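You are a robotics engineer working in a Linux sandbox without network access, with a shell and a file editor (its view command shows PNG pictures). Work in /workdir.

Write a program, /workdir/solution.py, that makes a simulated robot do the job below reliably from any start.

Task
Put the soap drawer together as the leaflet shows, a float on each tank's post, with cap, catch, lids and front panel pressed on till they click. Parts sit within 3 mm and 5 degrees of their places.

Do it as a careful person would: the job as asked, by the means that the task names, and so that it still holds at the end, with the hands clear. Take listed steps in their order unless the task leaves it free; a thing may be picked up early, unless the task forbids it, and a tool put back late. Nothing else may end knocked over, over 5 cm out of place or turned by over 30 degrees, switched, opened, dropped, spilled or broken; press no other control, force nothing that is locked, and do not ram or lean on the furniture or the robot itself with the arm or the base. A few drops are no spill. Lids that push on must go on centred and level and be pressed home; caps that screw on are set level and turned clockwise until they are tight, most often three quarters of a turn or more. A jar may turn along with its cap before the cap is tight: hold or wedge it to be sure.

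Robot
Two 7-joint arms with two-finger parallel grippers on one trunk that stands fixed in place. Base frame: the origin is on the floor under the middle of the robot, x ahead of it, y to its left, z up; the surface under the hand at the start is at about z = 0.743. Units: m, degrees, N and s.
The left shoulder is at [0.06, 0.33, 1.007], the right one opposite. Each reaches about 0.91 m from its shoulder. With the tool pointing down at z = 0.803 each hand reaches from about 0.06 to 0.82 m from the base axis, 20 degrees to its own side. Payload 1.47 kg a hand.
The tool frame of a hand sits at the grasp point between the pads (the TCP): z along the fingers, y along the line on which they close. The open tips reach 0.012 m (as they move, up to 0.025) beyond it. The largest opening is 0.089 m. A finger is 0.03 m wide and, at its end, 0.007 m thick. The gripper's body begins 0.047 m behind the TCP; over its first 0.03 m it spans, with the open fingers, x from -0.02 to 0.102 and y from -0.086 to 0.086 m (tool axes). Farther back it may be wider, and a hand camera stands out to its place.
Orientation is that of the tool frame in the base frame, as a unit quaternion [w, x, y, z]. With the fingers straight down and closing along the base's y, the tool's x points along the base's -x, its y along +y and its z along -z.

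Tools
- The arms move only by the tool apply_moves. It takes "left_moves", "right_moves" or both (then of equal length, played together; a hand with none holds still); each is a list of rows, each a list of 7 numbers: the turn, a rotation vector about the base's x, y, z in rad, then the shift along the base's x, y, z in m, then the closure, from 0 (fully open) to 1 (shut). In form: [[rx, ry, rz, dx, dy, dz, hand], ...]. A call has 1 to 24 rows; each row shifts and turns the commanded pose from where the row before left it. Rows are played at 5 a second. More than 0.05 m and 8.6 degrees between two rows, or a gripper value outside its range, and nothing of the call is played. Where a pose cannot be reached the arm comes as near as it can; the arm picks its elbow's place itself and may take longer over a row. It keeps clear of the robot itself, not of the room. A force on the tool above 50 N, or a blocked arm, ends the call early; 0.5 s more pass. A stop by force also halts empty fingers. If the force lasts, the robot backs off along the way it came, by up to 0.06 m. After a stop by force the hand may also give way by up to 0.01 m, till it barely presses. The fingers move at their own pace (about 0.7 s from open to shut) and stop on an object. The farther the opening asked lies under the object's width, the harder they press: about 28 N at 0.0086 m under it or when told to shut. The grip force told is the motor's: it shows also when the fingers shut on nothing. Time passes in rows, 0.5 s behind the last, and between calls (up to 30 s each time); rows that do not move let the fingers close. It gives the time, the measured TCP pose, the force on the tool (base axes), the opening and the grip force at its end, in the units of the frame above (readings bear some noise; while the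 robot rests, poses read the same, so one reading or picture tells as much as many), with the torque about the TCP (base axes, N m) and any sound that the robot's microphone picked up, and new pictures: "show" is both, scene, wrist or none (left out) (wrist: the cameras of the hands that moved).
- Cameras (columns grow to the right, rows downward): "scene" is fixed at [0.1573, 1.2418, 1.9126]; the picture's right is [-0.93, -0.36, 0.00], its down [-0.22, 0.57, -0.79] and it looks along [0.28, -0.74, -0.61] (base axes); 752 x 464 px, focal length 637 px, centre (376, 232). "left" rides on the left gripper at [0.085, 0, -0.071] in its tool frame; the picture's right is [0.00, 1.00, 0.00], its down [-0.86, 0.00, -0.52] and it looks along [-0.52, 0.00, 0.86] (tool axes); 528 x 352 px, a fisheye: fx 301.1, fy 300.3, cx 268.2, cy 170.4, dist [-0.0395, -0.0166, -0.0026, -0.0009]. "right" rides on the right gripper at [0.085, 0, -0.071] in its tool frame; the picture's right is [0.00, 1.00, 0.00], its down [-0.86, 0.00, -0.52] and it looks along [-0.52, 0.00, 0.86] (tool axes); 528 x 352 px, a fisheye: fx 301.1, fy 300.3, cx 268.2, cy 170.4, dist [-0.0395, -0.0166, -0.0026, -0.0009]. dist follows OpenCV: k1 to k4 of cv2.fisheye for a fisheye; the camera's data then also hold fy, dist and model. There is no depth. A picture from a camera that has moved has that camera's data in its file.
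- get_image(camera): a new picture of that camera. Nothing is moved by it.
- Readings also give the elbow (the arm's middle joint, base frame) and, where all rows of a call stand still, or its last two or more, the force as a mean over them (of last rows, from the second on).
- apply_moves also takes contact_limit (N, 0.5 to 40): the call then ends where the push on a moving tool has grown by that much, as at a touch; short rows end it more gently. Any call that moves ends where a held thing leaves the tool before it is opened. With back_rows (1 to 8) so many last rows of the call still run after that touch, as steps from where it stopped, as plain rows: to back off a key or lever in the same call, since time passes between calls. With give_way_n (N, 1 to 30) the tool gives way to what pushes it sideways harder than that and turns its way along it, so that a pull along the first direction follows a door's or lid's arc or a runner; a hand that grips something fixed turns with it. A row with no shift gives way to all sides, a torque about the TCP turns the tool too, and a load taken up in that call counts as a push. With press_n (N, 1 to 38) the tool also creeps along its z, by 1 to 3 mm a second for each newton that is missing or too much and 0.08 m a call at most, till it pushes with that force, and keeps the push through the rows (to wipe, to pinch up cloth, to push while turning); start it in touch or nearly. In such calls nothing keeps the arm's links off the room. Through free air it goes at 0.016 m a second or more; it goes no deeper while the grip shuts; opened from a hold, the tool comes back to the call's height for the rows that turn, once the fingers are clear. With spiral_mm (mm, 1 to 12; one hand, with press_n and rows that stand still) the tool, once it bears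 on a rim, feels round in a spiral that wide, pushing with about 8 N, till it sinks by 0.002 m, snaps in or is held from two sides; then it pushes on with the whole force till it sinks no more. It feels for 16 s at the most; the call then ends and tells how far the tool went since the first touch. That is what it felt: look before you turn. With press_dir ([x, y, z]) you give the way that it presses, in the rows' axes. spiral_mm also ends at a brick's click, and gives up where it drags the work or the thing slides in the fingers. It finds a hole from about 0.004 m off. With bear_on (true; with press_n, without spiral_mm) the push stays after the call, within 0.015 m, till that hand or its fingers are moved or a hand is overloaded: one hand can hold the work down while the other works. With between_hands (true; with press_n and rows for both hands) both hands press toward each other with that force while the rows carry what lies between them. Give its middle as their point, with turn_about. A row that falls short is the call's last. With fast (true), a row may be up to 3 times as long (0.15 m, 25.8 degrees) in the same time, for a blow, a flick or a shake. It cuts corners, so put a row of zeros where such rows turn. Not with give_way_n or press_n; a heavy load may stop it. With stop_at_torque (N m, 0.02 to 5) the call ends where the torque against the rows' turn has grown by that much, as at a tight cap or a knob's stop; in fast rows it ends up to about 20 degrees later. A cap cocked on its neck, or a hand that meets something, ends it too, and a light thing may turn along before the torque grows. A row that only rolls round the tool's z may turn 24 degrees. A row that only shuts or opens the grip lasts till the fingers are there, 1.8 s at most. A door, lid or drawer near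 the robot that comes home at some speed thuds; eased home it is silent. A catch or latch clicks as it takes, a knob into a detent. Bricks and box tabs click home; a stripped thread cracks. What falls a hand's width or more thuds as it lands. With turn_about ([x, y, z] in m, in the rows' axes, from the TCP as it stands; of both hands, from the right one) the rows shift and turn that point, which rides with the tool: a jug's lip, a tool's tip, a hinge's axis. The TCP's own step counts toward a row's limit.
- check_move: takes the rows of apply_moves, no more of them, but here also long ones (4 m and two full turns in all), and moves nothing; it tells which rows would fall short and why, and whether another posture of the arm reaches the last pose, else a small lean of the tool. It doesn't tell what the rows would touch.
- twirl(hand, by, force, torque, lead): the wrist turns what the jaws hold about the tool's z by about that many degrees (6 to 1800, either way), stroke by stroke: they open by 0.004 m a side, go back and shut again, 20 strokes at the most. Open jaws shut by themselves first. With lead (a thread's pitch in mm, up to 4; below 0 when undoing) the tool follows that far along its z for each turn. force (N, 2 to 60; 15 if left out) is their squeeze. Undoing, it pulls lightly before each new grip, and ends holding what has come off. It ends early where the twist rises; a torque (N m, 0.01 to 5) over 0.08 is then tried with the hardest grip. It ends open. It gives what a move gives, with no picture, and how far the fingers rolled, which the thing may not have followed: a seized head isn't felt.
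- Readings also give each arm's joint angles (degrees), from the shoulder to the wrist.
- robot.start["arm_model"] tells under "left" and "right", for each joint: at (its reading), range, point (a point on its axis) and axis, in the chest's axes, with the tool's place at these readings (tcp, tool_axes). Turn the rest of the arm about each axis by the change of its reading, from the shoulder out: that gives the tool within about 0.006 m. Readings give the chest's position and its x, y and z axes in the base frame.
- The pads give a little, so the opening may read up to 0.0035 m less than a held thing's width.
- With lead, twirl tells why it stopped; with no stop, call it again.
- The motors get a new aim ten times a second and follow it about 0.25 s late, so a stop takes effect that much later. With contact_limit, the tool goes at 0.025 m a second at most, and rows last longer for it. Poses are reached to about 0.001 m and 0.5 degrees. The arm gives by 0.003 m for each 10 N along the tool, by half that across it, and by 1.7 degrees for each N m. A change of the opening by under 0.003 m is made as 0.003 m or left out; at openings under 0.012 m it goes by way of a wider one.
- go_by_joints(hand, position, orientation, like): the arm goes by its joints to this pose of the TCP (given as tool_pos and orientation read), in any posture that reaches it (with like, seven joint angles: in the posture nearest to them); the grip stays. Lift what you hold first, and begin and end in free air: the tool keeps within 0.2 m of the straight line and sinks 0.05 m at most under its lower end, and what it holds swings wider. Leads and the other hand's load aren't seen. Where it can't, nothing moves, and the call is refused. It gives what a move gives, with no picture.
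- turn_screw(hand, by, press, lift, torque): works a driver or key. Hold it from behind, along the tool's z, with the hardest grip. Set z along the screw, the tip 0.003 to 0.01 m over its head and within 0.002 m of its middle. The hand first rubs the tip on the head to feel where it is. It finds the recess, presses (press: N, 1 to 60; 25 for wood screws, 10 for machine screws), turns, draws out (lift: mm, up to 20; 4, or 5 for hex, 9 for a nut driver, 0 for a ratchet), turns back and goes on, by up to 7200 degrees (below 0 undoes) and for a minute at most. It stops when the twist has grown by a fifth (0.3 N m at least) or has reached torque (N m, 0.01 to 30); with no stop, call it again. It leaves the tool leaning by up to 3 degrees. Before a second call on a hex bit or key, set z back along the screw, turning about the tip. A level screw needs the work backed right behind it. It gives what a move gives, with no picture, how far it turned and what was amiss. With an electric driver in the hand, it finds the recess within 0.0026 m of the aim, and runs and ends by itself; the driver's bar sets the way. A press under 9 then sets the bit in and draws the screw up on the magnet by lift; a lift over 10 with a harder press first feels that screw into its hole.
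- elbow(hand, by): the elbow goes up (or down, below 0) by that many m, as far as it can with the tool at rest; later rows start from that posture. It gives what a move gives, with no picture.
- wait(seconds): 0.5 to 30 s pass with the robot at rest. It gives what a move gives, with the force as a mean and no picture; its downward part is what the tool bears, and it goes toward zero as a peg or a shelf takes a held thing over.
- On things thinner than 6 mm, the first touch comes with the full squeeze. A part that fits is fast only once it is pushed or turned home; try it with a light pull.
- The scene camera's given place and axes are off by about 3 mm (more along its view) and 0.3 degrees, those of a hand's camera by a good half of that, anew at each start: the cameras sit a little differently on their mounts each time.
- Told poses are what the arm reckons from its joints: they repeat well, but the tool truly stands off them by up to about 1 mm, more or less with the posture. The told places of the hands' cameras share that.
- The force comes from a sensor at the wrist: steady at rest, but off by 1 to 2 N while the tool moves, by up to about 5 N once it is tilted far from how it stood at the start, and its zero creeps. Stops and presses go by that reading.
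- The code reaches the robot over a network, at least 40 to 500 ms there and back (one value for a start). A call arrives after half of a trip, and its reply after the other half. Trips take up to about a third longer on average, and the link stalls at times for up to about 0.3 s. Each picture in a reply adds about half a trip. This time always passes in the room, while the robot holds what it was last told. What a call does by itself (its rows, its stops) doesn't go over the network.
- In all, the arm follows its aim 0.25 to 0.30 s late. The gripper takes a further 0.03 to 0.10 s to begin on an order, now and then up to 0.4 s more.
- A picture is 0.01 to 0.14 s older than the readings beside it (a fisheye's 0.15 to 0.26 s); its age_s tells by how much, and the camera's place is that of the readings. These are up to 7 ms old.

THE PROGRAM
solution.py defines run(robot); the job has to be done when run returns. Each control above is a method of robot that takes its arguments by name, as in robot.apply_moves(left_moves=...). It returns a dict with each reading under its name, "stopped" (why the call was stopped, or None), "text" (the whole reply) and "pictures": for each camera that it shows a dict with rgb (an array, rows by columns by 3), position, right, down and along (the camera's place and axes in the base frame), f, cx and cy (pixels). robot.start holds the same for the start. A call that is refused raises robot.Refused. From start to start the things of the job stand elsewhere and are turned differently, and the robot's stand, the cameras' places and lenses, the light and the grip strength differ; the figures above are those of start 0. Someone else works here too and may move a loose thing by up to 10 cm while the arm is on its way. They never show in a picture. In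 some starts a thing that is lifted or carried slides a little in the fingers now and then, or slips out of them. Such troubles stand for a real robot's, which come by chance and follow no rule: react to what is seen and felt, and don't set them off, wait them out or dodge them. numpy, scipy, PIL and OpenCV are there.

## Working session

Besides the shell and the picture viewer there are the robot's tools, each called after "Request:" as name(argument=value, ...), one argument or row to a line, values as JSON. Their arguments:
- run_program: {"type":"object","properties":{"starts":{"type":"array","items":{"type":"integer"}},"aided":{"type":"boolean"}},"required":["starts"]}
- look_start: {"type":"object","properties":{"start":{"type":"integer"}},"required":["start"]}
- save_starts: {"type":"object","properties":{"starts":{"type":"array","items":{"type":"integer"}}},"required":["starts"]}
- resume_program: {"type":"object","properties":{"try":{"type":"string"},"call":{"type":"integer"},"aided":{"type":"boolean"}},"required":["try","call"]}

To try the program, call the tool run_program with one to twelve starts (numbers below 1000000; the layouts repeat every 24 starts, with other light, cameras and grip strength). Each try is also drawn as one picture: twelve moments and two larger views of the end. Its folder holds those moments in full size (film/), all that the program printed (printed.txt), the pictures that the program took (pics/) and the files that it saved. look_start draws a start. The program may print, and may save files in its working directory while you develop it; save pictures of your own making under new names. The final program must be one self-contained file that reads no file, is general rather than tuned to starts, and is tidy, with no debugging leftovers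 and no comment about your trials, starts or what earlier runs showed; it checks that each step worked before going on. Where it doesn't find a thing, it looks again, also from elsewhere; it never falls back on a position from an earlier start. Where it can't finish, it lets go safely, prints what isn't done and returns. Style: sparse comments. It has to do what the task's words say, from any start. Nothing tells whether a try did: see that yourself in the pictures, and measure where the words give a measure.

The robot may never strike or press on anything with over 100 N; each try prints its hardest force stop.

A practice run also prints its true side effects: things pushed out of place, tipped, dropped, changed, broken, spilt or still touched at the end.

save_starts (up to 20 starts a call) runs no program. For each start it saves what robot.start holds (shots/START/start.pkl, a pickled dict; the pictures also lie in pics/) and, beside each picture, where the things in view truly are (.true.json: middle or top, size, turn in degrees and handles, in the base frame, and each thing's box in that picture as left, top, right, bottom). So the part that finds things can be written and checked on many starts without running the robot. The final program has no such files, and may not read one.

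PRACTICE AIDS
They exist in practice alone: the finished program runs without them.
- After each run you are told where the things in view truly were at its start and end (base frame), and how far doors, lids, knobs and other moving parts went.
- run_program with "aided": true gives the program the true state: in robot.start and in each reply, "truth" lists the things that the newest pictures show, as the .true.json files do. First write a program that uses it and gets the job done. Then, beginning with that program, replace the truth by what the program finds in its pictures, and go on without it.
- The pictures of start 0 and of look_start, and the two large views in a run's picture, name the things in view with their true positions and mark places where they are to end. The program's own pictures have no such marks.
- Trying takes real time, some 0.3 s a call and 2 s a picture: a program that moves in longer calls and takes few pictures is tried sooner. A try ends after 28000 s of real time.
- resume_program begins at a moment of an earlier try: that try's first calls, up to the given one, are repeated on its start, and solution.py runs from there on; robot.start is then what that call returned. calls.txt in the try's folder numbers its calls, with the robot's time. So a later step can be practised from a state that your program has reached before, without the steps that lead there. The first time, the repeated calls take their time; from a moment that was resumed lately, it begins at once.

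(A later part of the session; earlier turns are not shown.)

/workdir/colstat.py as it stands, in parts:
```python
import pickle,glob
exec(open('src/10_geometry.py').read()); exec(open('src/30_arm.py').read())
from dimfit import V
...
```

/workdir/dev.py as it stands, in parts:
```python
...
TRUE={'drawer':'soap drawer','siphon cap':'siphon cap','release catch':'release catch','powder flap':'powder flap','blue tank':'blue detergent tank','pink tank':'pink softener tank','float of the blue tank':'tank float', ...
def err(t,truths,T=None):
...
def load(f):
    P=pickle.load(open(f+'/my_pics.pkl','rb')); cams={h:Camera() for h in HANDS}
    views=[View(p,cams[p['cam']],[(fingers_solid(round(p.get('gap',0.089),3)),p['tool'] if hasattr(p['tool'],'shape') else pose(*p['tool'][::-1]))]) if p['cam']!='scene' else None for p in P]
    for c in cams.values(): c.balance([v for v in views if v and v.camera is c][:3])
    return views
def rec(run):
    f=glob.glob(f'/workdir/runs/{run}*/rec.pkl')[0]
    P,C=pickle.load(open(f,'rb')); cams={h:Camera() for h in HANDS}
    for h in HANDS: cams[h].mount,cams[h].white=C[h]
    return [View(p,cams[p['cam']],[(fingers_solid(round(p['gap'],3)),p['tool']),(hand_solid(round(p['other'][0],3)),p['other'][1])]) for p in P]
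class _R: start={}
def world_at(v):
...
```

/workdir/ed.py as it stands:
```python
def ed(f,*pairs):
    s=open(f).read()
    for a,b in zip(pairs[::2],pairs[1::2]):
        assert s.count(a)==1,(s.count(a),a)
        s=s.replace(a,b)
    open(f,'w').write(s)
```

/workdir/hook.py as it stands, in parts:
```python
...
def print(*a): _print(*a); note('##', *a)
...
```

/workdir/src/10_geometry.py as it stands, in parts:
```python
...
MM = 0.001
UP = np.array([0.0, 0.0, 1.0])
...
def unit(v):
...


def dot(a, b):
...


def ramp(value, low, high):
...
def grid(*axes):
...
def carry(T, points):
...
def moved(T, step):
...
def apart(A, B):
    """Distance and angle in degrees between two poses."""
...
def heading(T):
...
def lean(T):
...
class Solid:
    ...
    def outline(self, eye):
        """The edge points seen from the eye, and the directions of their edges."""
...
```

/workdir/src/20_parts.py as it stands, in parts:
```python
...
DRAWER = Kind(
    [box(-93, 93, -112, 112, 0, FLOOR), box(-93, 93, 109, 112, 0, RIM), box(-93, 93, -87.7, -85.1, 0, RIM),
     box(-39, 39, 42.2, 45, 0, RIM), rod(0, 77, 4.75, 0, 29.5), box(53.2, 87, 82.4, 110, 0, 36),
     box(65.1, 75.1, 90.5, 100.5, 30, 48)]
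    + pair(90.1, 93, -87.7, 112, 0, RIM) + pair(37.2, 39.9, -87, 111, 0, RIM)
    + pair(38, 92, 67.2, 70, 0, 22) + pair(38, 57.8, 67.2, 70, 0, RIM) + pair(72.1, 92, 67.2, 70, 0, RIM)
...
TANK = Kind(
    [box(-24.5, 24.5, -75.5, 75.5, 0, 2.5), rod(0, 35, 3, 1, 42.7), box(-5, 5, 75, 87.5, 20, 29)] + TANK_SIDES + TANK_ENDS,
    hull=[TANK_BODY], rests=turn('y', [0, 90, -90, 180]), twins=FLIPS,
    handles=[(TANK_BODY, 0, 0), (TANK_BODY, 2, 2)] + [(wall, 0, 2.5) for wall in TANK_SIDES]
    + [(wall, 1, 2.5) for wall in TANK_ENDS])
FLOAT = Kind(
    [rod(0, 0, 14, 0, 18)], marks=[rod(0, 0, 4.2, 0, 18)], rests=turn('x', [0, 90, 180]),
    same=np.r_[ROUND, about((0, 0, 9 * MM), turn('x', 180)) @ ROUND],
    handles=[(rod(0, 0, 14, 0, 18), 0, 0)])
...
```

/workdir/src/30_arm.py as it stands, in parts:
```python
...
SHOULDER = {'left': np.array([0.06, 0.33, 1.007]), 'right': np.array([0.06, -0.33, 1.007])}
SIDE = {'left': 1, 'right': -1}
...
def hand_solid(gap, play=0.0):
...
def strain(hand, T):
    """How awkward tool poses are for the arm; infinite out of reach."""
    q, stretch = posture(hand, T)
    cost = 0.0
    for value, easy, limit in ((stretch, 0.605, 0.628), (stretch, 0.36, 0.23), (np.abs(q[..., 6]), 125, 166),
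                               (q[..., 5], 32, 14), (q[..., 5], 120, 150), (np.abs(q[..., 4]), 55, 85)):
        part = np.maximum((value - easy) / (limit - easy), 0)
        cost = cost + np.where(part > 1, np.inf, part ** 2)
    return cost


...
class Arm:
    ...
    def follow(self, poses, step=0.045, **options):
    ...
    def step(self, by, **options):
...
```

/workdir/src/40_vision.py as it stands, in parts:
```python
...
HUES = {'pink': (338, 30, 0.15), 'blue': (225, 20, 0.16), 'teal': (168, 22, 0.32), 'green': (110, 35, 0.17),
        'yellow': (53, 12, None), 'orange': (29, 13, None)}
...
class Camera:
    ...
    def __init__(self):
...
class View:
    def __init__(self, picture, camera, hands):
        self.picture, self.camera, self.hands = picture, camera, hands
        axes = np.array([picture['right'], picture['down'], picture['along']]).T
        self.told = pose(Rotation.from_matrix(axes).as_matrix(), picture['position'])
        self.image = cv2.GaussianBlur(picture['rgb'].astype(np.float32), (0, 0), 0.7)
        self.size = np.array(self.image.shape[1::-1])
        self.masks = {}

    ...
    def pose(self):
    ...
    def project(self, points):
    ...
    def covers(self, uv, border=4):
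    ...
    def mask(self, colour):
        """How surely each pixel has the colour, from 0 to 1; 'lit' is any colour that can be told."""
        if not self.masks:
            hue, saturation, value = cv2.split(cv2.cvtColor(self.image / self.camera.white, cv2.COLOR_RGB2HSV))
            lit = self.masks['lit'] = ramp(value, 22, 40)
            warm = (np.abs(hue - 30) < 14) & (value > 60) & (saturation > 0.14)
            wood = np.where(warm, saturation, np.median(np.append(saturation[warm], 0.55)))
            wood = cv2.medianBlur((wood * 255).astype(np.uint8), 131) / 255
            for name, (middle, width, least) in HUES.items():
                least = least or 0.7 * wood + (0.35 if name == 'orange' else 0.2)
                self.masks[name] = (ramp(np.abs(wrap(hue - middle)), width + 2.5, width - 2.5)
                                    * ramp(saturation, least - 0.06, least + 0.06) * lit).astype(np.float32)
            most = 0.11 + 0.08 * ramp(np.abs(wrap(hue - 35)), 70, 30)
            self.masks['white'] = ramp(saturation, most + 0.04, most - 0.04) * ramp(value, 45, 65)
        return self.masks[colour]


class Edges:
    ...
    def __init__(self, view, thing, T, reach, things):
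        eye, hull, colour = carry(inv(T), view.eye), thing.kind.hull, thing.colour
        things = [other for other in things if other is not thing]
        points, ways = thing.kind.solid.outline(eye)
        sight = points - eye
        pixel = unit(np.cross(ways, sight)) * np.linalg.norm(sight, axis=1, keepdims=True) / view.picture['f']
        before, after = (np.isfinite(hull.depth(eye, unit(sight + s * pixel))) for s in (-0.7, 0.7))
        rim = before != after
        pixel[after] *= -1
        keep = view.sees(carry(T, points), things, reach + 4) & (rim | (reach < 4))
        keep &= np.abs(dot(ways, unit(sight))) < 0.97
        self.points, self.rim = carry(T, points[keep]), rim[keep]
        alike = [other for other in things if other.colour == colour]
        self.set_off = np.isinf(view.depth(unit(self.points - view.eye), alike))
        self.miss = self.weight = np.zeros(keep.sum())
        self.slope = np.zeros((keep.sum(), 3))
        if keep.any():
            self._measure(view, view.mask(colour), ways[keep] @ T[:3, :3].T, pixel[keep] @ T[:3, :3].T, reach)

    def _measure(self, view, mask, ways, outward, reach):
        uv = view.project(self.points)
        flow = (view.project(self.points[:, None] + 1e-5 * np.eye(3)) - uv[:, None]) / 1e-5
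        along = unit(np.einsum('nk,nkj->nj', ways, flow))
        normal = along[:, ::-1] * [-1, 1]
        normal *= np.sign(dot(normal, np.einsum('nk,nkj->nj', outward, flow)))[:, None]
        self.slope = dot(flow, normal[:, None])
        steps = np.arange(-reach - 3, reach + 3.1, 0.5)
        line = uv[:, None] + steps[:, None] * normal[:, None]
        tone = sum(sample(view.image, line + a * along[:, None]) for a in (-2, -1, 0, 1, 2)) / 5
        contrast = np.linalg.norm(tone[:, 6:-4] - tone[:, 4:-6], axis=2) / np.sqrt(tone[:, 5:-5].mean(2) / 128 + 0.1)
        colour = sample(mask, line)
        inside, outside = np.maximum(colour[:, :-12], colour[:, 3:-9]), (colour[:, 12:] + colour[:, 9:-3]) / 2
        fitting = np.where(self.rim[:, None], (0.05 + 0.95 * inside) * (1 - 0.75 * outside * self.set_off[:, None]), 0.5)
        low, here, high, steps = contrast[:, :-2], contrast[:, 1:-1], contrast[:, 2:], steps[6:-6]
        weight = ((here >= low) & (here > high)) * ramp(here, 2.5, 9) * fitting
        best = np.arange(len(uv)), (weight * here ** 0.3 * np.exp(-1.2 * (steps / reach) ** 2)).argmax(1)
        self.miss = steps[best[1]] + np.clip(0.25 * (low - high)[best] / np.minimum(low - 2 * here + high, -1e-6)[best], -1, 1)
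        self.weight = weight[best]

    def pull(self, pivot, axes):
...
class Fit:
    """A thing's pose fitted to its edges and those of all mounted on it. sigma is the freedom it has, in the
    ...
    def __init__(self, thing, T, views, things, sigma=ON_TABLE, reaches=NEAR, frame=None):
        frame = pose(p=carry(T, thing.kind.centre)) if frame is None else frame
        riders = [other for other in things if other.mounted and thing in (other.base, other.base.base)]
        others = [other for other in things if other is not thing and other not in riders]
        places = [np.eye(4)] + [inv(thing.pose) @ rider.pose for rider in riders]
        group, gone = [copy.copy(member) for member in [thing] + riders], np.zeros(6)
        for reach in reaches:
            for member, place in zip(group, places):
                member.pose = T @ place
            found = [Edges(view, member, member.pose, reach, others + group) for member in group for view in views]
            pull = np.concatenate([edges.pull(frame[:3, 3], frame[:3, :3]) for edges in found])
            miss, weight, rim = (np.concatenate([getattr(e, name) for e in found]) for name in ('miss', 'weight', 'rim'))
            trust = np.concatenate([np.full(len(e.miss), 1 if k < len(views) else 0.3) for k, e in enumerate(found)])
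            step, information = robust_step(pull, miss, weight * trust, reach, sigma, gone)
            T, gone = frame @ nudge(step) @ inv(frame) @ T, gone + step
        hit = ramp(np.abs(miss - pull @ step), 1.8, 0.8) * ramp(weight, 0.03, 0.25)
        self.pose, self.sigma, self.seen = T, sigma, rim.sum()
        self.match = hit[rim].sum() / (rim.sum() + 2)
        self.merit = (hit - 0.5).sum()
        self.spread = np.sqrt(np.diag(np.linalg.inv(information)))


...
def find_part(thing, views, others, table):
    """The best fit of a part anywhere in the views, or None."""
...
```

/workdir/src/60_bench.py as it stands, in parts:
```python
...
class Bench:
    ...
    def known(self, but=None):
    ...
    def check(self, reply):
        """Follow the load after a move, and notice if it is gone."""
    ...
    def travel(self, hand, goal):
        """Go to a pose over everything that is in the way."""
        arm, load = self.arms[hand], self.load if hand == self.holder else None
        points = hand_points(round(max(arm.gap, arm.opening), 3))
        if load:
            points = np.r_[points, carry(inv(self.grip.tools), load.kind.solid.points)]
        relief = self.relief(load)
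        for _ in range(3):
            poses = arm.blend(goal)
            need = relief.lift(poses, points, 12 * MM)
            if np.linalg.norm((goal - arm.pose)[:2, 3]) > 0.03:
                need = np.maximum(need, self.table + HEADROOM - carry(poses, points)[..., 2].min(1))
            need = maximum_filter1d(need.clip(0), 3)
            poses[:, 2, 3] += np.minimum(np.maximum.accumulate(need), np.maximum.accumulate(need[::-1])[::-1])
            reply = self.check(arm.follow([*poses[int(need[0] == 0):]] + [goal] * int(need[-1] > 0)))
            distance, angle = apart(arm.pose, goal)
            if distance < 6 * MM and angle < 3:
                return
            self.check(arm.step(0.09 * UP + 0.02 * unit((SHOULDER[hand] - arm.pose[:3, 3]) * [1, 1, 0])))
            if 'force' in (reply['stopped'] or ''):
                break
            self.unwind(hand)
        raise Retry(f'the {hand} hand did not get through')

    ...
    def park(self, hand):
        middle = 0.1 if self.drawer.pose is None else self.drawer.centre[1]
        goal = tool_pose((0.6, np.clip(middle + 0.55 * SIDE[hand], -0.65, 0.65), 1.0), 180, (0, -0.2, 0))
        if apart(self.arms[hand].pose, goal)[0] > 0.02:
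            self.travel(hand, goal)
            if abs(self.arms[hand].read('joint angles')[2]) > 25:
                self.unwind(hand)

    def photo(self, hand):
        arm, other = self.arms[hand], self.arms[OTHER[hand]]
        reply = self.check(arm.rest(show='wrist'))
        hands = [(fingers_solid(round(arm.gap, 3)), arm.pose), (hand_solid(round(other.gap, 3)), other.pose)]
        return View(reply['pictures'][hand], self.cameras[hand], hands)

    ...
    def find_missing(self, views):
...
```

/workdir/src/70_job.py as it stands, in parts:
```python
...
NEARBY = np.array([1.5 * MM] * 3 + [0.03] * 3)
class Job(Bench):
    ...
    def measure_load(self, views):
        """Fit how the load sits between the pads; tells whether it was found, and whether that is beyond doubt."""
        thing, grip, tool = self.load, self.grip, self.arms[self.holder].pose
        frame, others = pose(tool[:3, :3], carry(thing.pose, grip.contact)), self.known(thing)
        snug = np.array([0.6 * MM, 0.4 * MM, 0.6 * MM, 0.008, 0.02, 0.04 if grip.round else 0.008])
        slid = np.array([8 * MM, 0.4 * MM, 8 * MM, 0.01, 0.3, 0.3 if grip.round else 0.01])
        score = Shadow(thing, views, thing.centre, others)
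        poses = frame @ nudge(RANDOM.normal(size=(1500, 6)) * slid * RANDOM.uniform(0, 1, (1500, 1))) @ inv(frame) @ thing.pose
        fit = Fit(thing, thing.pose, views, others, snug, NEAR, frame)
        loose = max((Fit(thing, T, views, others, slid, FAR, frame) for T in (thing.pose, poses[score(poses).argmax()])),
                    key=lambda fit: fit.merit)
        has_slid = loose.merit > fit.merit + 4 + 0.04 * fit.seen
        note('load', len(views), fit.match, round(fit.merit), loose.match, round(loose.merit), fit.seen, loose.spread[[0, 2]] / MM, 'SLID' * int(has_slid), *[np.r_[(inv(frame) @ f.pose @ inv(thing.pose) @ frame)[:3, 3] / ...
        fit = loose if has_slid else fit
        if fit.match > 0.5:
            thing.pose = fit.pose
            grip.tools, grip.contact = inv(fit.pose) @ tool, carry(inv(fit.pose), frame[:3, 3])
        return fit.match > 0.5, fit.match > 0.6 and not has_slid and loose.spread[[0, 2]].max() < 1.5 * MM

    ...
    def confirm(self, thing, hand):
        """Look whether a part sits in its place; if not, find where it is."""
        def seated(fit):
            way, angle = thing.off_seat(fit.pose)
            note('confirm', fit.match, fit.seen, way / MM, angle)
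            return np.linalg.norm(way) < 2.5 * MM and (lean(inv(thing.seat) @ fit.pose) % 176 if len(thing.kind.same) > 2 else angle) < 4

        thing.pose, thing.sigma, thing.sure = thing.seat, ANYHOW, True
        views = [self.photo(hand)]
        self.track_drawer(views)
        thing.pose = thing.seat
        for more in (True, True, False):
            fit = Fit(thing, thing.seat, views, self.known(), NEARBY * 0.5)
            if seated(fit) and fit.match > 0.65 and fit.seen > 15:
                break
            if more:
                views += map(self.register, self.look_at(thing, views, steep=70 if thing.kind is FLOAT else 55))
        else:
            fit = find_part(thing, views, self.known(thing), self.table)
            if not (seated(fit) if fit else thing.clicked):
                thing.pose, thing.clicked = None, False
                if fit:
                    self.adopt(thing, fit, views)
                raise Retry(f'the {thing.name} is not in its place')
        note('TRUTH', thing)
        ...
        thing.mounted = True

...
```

View /workdir/v/a.png

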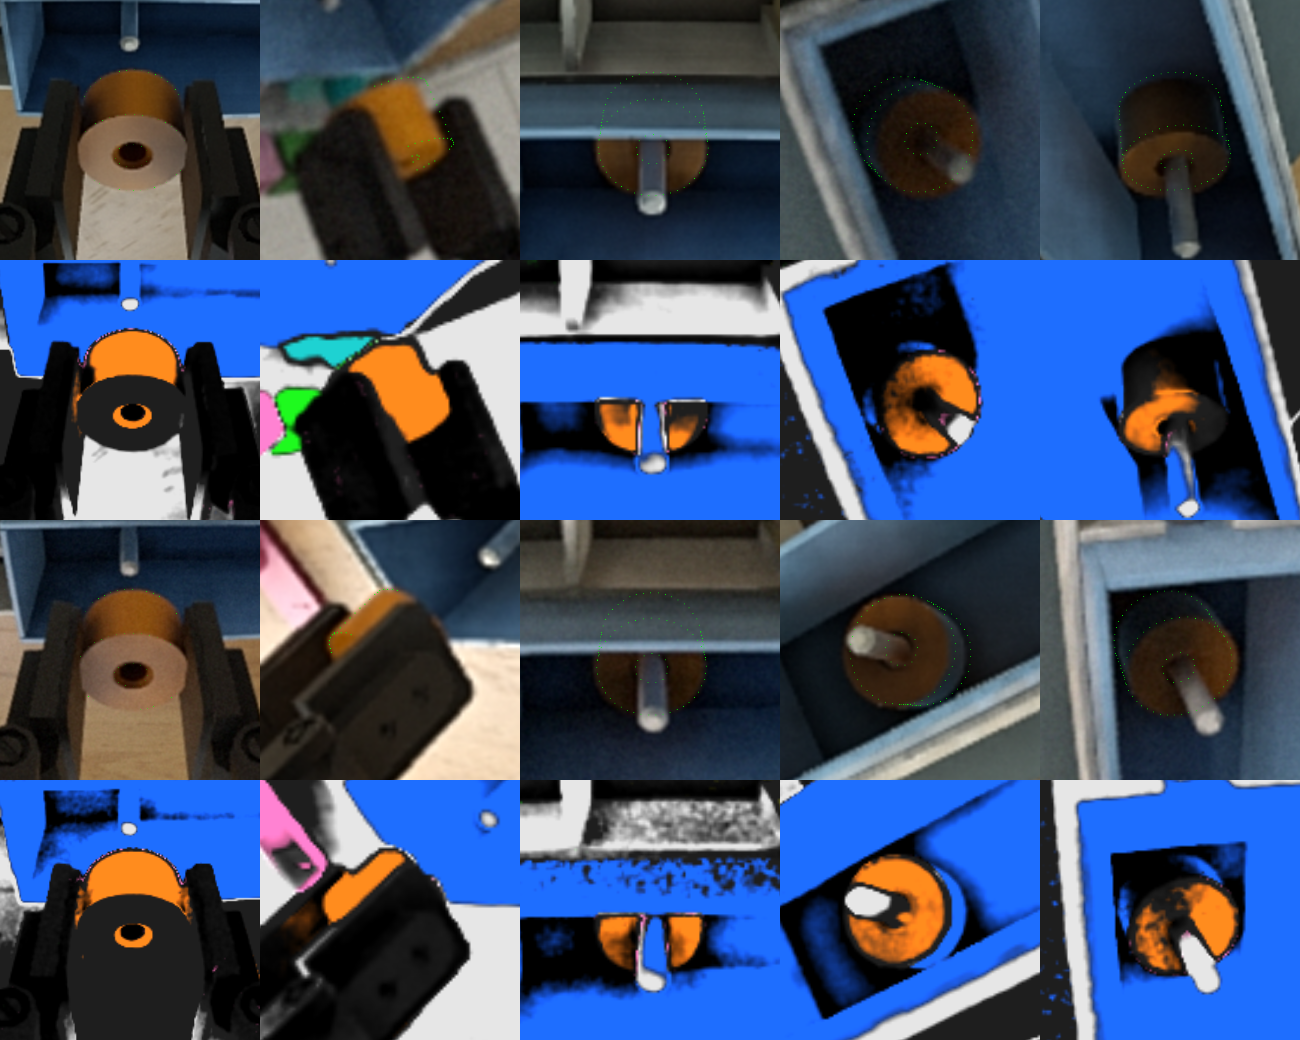

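```bash
cd /workdir && python3 - <<'E'
from ed import ed
ed('src/40_vision.py',
"""    def __init__(self, picture, camera, hands):
        self.picture, self.camera, self.hands = picture, camera, hands
""","""    def __init__(self, picture, camera, hands, things):
        self.picture, self.camera, self.hands = picture, camera, hands
        self.hollows = [carry(thing.pose, grid(*zip(thing.kind.hull.lo[-1] + 2 * MM, thing.kind.hull.hi[-1] - 2 * MM)))
                        for thing in things if thing.kind in (DRAWER, TANK)]
""",
"""            for name, (middle, width, least) in HUES.items():
""","""            for corners in self.hollows:
                if self.covers(self.project(corners)).any():
                    cv2.fillConvexPoly(wood, cv2.convexHull(self.project(corners).round().astype(np.int32)), 0.22)
            for name, (middle, width, least) in HUES.items():
""",
"ramp(value, 22, 40)","np.maximum(ramp(value, 22, 40), ramp(value * saturation, 13, 20))",
"self.miss = self.weight = np.zeros(keep.sum())","self.miss = self.weight = self.border = np.zeros(keep.sum())",
"self.weight = weight[best]\n","self.weight, self.border = weight[best], np.abs(colour[:, 1:-11] - colour[:, 11:-1])[best]\n",
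"""            miss, weight, rim = (np.concatenate([getattr(e, name) for e in found]) for name in ('miss', 'weight', 'rim'))
""","""            miss, weight, rim, border = (np.concatenate([getattr(edges, name) for edges in found])
                                         for name in ('miss', 'weight', 'rim', 'border'))
""",
"        self.match = hit[rim].sum() / (rim.sum() + 2)\n",
"""        # Where glare or shade takes the colour off a face, an inner edge stands in for the outline.
        self.match = (hit[rim].sum() + min((hit * border)[~rim].sum(), 0.7 * (1 - hit[rim]).sum())) / (rim.sum() + 2)
""")
ed('src/30_arm.py',
"""    cost = 0.0
    for value""","""    across = (carry(T, np.outer([0, -0.25], UP)) @ [-0.45, -SIDE[hand], 0]).max(-1)
    cost = 0.0
    for value""",
"(np.abs(q[..., 4]), 55, 85)):","(np.abs(q[..., 4]), 55, 85),\n                               (across, -0.06, 0.06)):")
ed('src/60_bench.py',
"self.cameras[hand], hands)","self.cameras[hand], hands, self.known())",
"np.clip(middle + 0.55 * SIDE[hand], -0.65, 0.65)","np.clip(middle + 0.7 * SIDE[hand], -0.63, 0.63)",
"""            self.check(arm.step(0.09 * UP + 0.02 * unit((SHOULDER[hand] - arm.pose[:3, 3]) * [1, 1, 0])))
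            if 'force' in (reply['stopped'] or ''):
""","""            reached = np.dot([4.0, 0.02], apart(poses, arm.pose)).argmin()
            self.check(arm.follow([poses[reached], moved(poses[max(reached - 4, 0)], 0.07 * UP)]))
            if 'force' in (reply['stopped'] or ''):
""")
ed('src/70_job.py',
"""        fit = loose if has_slid else fit
""","""        if has_slid or len(views) > 1 and loose.spread[[0, 2]].max() < 0.5 * MM and loose.match > fit.match - 0.01:
            fit = loose
""",
"""            fit = find_part(thing, views, self.known(thing), self.table)
            if not (seated(fit) if fit else thing.clicked):
""","""            likely = thing.clicked or fit.match > 0.4 and seated(fit)
            fit = find_part(thing, views, self.known(thing), self.table)
            if not (seated(fit) if fit else likely):
""")
ed('dev.py',"(hand_solid(round(p['other'][0],3)),p['other'][1])]) for p in P]","(hand_solid(round(p['other'][0],3)),p['other'][1])],world_at(type('V',(),{'picture':p})).known()) for p in P]",
"pose(*p['tool'][::-1]))]) if","pose(*p['tool'][::-1]))],[]) if")
E
cat > t_find.py <<'E'
from dev import *
# re-find all parts in the first four views of recorded runs
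for d in sorted(glob.glob('runs/'+sys.argv[1])):
    V=rec(d[5:]); b=world_at(V[10]); tr=[u for v in V[:4] for u in v.picture['truth'] or []]; out=[]
    for t in b.parts+[b.stand]: t.pose=None
    t0=time.time(); b.find_missing(V[:4])
    for t in b.parts:
        if t.pose is None: out.append(t.name+' MISSING'); continue
        f=Fit(t,t.pose,V[:4],b.known(),t.sigma); c=carry(t.pose,t.kind.solid.centre)
        u=min([u for u in tr if u['name']==TRUE[t.name]],key=lambda u:np.linalg.norm(c-u['centre'])); per=360/len(t.kind.same)
        bad=np.linalg.norm(c-u['centre'])>0.003 or per>20 and lean(t.pose)<10 and abs((heading(t.pose)-u['yaw']+per/2)%per-per/2)>5 or t.kind is not FLOAT and abs(lean(t.pose)-u['tilt'])>6
        out.append(f"{f.match:.2f}{'' if t.sure else '?'}"+(f' BAD {t.name} {err(t,tr)}' if bad else ''))
    print(d[5:],' '.join(out),round(time.time()-t0))
E
python3 t_find.py '00[89]*'; python3 - <<'E'
from dev import *
for r,cs in (('009_start0',(250,252,262,265,268)),('009_start10',(165,167,177,180,183))):
    V=[v for v in rec(r) if v.picture['call'] in cs]
    for v in V:
        b=world_at(v); t=b.parts[5]; f=Fit(t,t.pose if b.load else t.seat,[v],b.known(),NEARBY); print(v.picture['call'],round(f.match,2),f.seen,end='; ')
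    f=find_part(t,V[2:],b.known(t),b.table); print(f and (f.match,err(t,v.picture['truth'],f.pose)))
E
grep -v photo runs/009_start5/log.txt | grep -E 'PLAN|sink|spiral|SLID|>' | cut -c1-150;  grep -v photo runs/009_start0/log.txt | awk '$1<100' | grep -E 'PLAN|sink|spiral|SLID|>|press' | cut -c1-150
```

```text
008_start10 0.99 0.97 0.97 0.95 0.97 0.96 0.97 0.99 0.99 0.98 4
008_start3 0.98 0.97 0.97 0.96 0.99 0.92 0.96 0.99 0.99 0.98 4
008_start4 0.99 0.97? 0.96 0.97 0.99 0.98 0.97 0.99 0.99 0.99 4
009_start0 0.84 0.96? 0.96 0.96 0.98 0.97 0.97 0.99 0.99 0.99 4
009_start10 0.99 0.97 0.97 0.95 0.97 0.96 0.97 0.99 0.99 0.98 4
009_start3 0.99 0.97 0.97 0.96 0.99 0.92 0.96 0.99 0.99 0.97 4
009_start5 0.95 0.93? 0.98 0.95 0.98 0.90 0.97 0.99 0.99 0.99 4
250 0.82 37; 252 0.71 31; 262 0.89 27; 265 0.7 68; 268 0.68 65; (np.float64(0.6205141894735928), '[-0.2  0.2  1.9] -0.0 tilt 1/0')
165 0.81 33; 167 0.86 22; 177 0.91 31; 180 0.82 68; 183 0.75 65; (np.float64(0.8527007285795459), '[-0.1 -0.1  1.3] 0.0 tilt 4/0')
 23 PLAN siphon cap 4.82 right seat  tilts 30 45 w 15.60
 41 sink [0.3 0.3 1.2] [0.0 -0.4 2.5]
 42    >  snap
 52 PLAN release catch 0.64 left seat  tilts 8 7 w 26.00
 68 sink [0.3 -0.3 2.6] [-0.6 -0.1 -0.1]
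 70    >  snap
 75 PLAN powder flap 0.63 right seat  tilts 22 22 w 6.00
 92 sink [0 0.2 -0.3] [-0.1 -0.3 1.1]
 96 PLAN blue tank 0.26 left seat  tilts 0 0 w 49.00
113 sink [0.7 0.2 -0.2] [-1.1 0.7 2.9]
117 PLAN pink tank 0.26 left seat  tilts 0 0 w 49.00
128 load 1 0.96 92 0.95 106 87 [0.2 0.1] SLID [-0.3 0 0.9 -0.2 -0.1 0.2] [-1.6 0 1.3 -0.3 0.2 0.2]
136 sink [-0.3 -0.6 35.7] [0.0 -0.2 -0.2]
137 spiral [-1.6 1.9 -1.2] [4.1 -2.0 4.4]
139 sink [-4.4 3.1 -1.0] [0.4 -0.6 0.1]
143 PLAN float of the blue tank 1.56 left seat  tilts 0 0 w 28.00
159 sink [-0.9 -0.2 11.9] [-0.4 0 -0.3]
163 PLAN float of the pink tank 2.08 left seat  tilts 7 7 w 28.00
179 sink [0.2 -0.1 30.4] [0.0 0.3 -0.2]
183 PLAN blue lid 0.00 left seat  tilts 0 0 w 31.60
200 sink [0.7 -0.1 3.9] [-1.2 0.4 0.4]
201 spiral [1.3 1.2 1.1] [-2.3 -3.9 10.2]
203 sink [0.9 2.1 1.4] [0.3 -3.8 4.5]
206    >  snap
211 PLAN pink lid 0.00 left seat  tilts 0 0 w 31.60
227 sink [0.5 -0.1 1.1] [-0.5 0.4 0.7]
228    >  snap
233 PLAN front panel 0.97 left seat  tilts 8 0 w 20.40
252 sink [-0.3 -0.1 0.9] [0.0 -0.1 -0.1]
253    >  snap
 24 PLAN siphon cap 4.78 right seat air tilts 8 15 w 23.20
 39 load 2 0.56 27 0.73 50 153 [0.2 0.4] SLID [-0.4 0.1 0.4 0 -0.5 -0.6] [-1.6 0.2 3.3 -0.1 1.8 -0.4]
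 51 load 1 0.57 -4 0.92 12 26 [0.7 0.8] SLID [0.1 0.1 0 0 0.7 -0.3] [0.4 0.1 -3.7 0 3.1 -1.5]
 59 sink [-0.1 -0.5 1.4] [0.0 0.3 0.6]
 60 press 13 [-1.1 1.3 13.7] [0.0 -0.6 0.9]
 61    >  snap
 61 press 22 [-2.3 1.8 22.6] [0.0 0 0.1]
 70 PLAN release catch 1.58 left seat  tilts 23 23 w 24.00
 84 sink [-0.2 -0.2 10.5] [-0.1 0.6 0]
 85    > it sank and bears again, or is held from two sides; the comm 
 85 spiral [-0.8 0.9 1.2] [-0.2 0.5 1.8]
 87 sink [-0.7 1.0 1.2] [0.0 0.4 0.7]
 88 press 13 [-3.4 2.7 13.6] [-0.6 1.1 1.0]
 89 press 22 [-4.5 4.0 22.9] [-0.8 1.1 0.6]
 90    >  snap
 90 press 30 [-2.8 2.2 30.5] [-0.6 0.9 -0.5]
 95 PLAN powder flap 0.29 right seat  tilts 15 15 w 6.00
```

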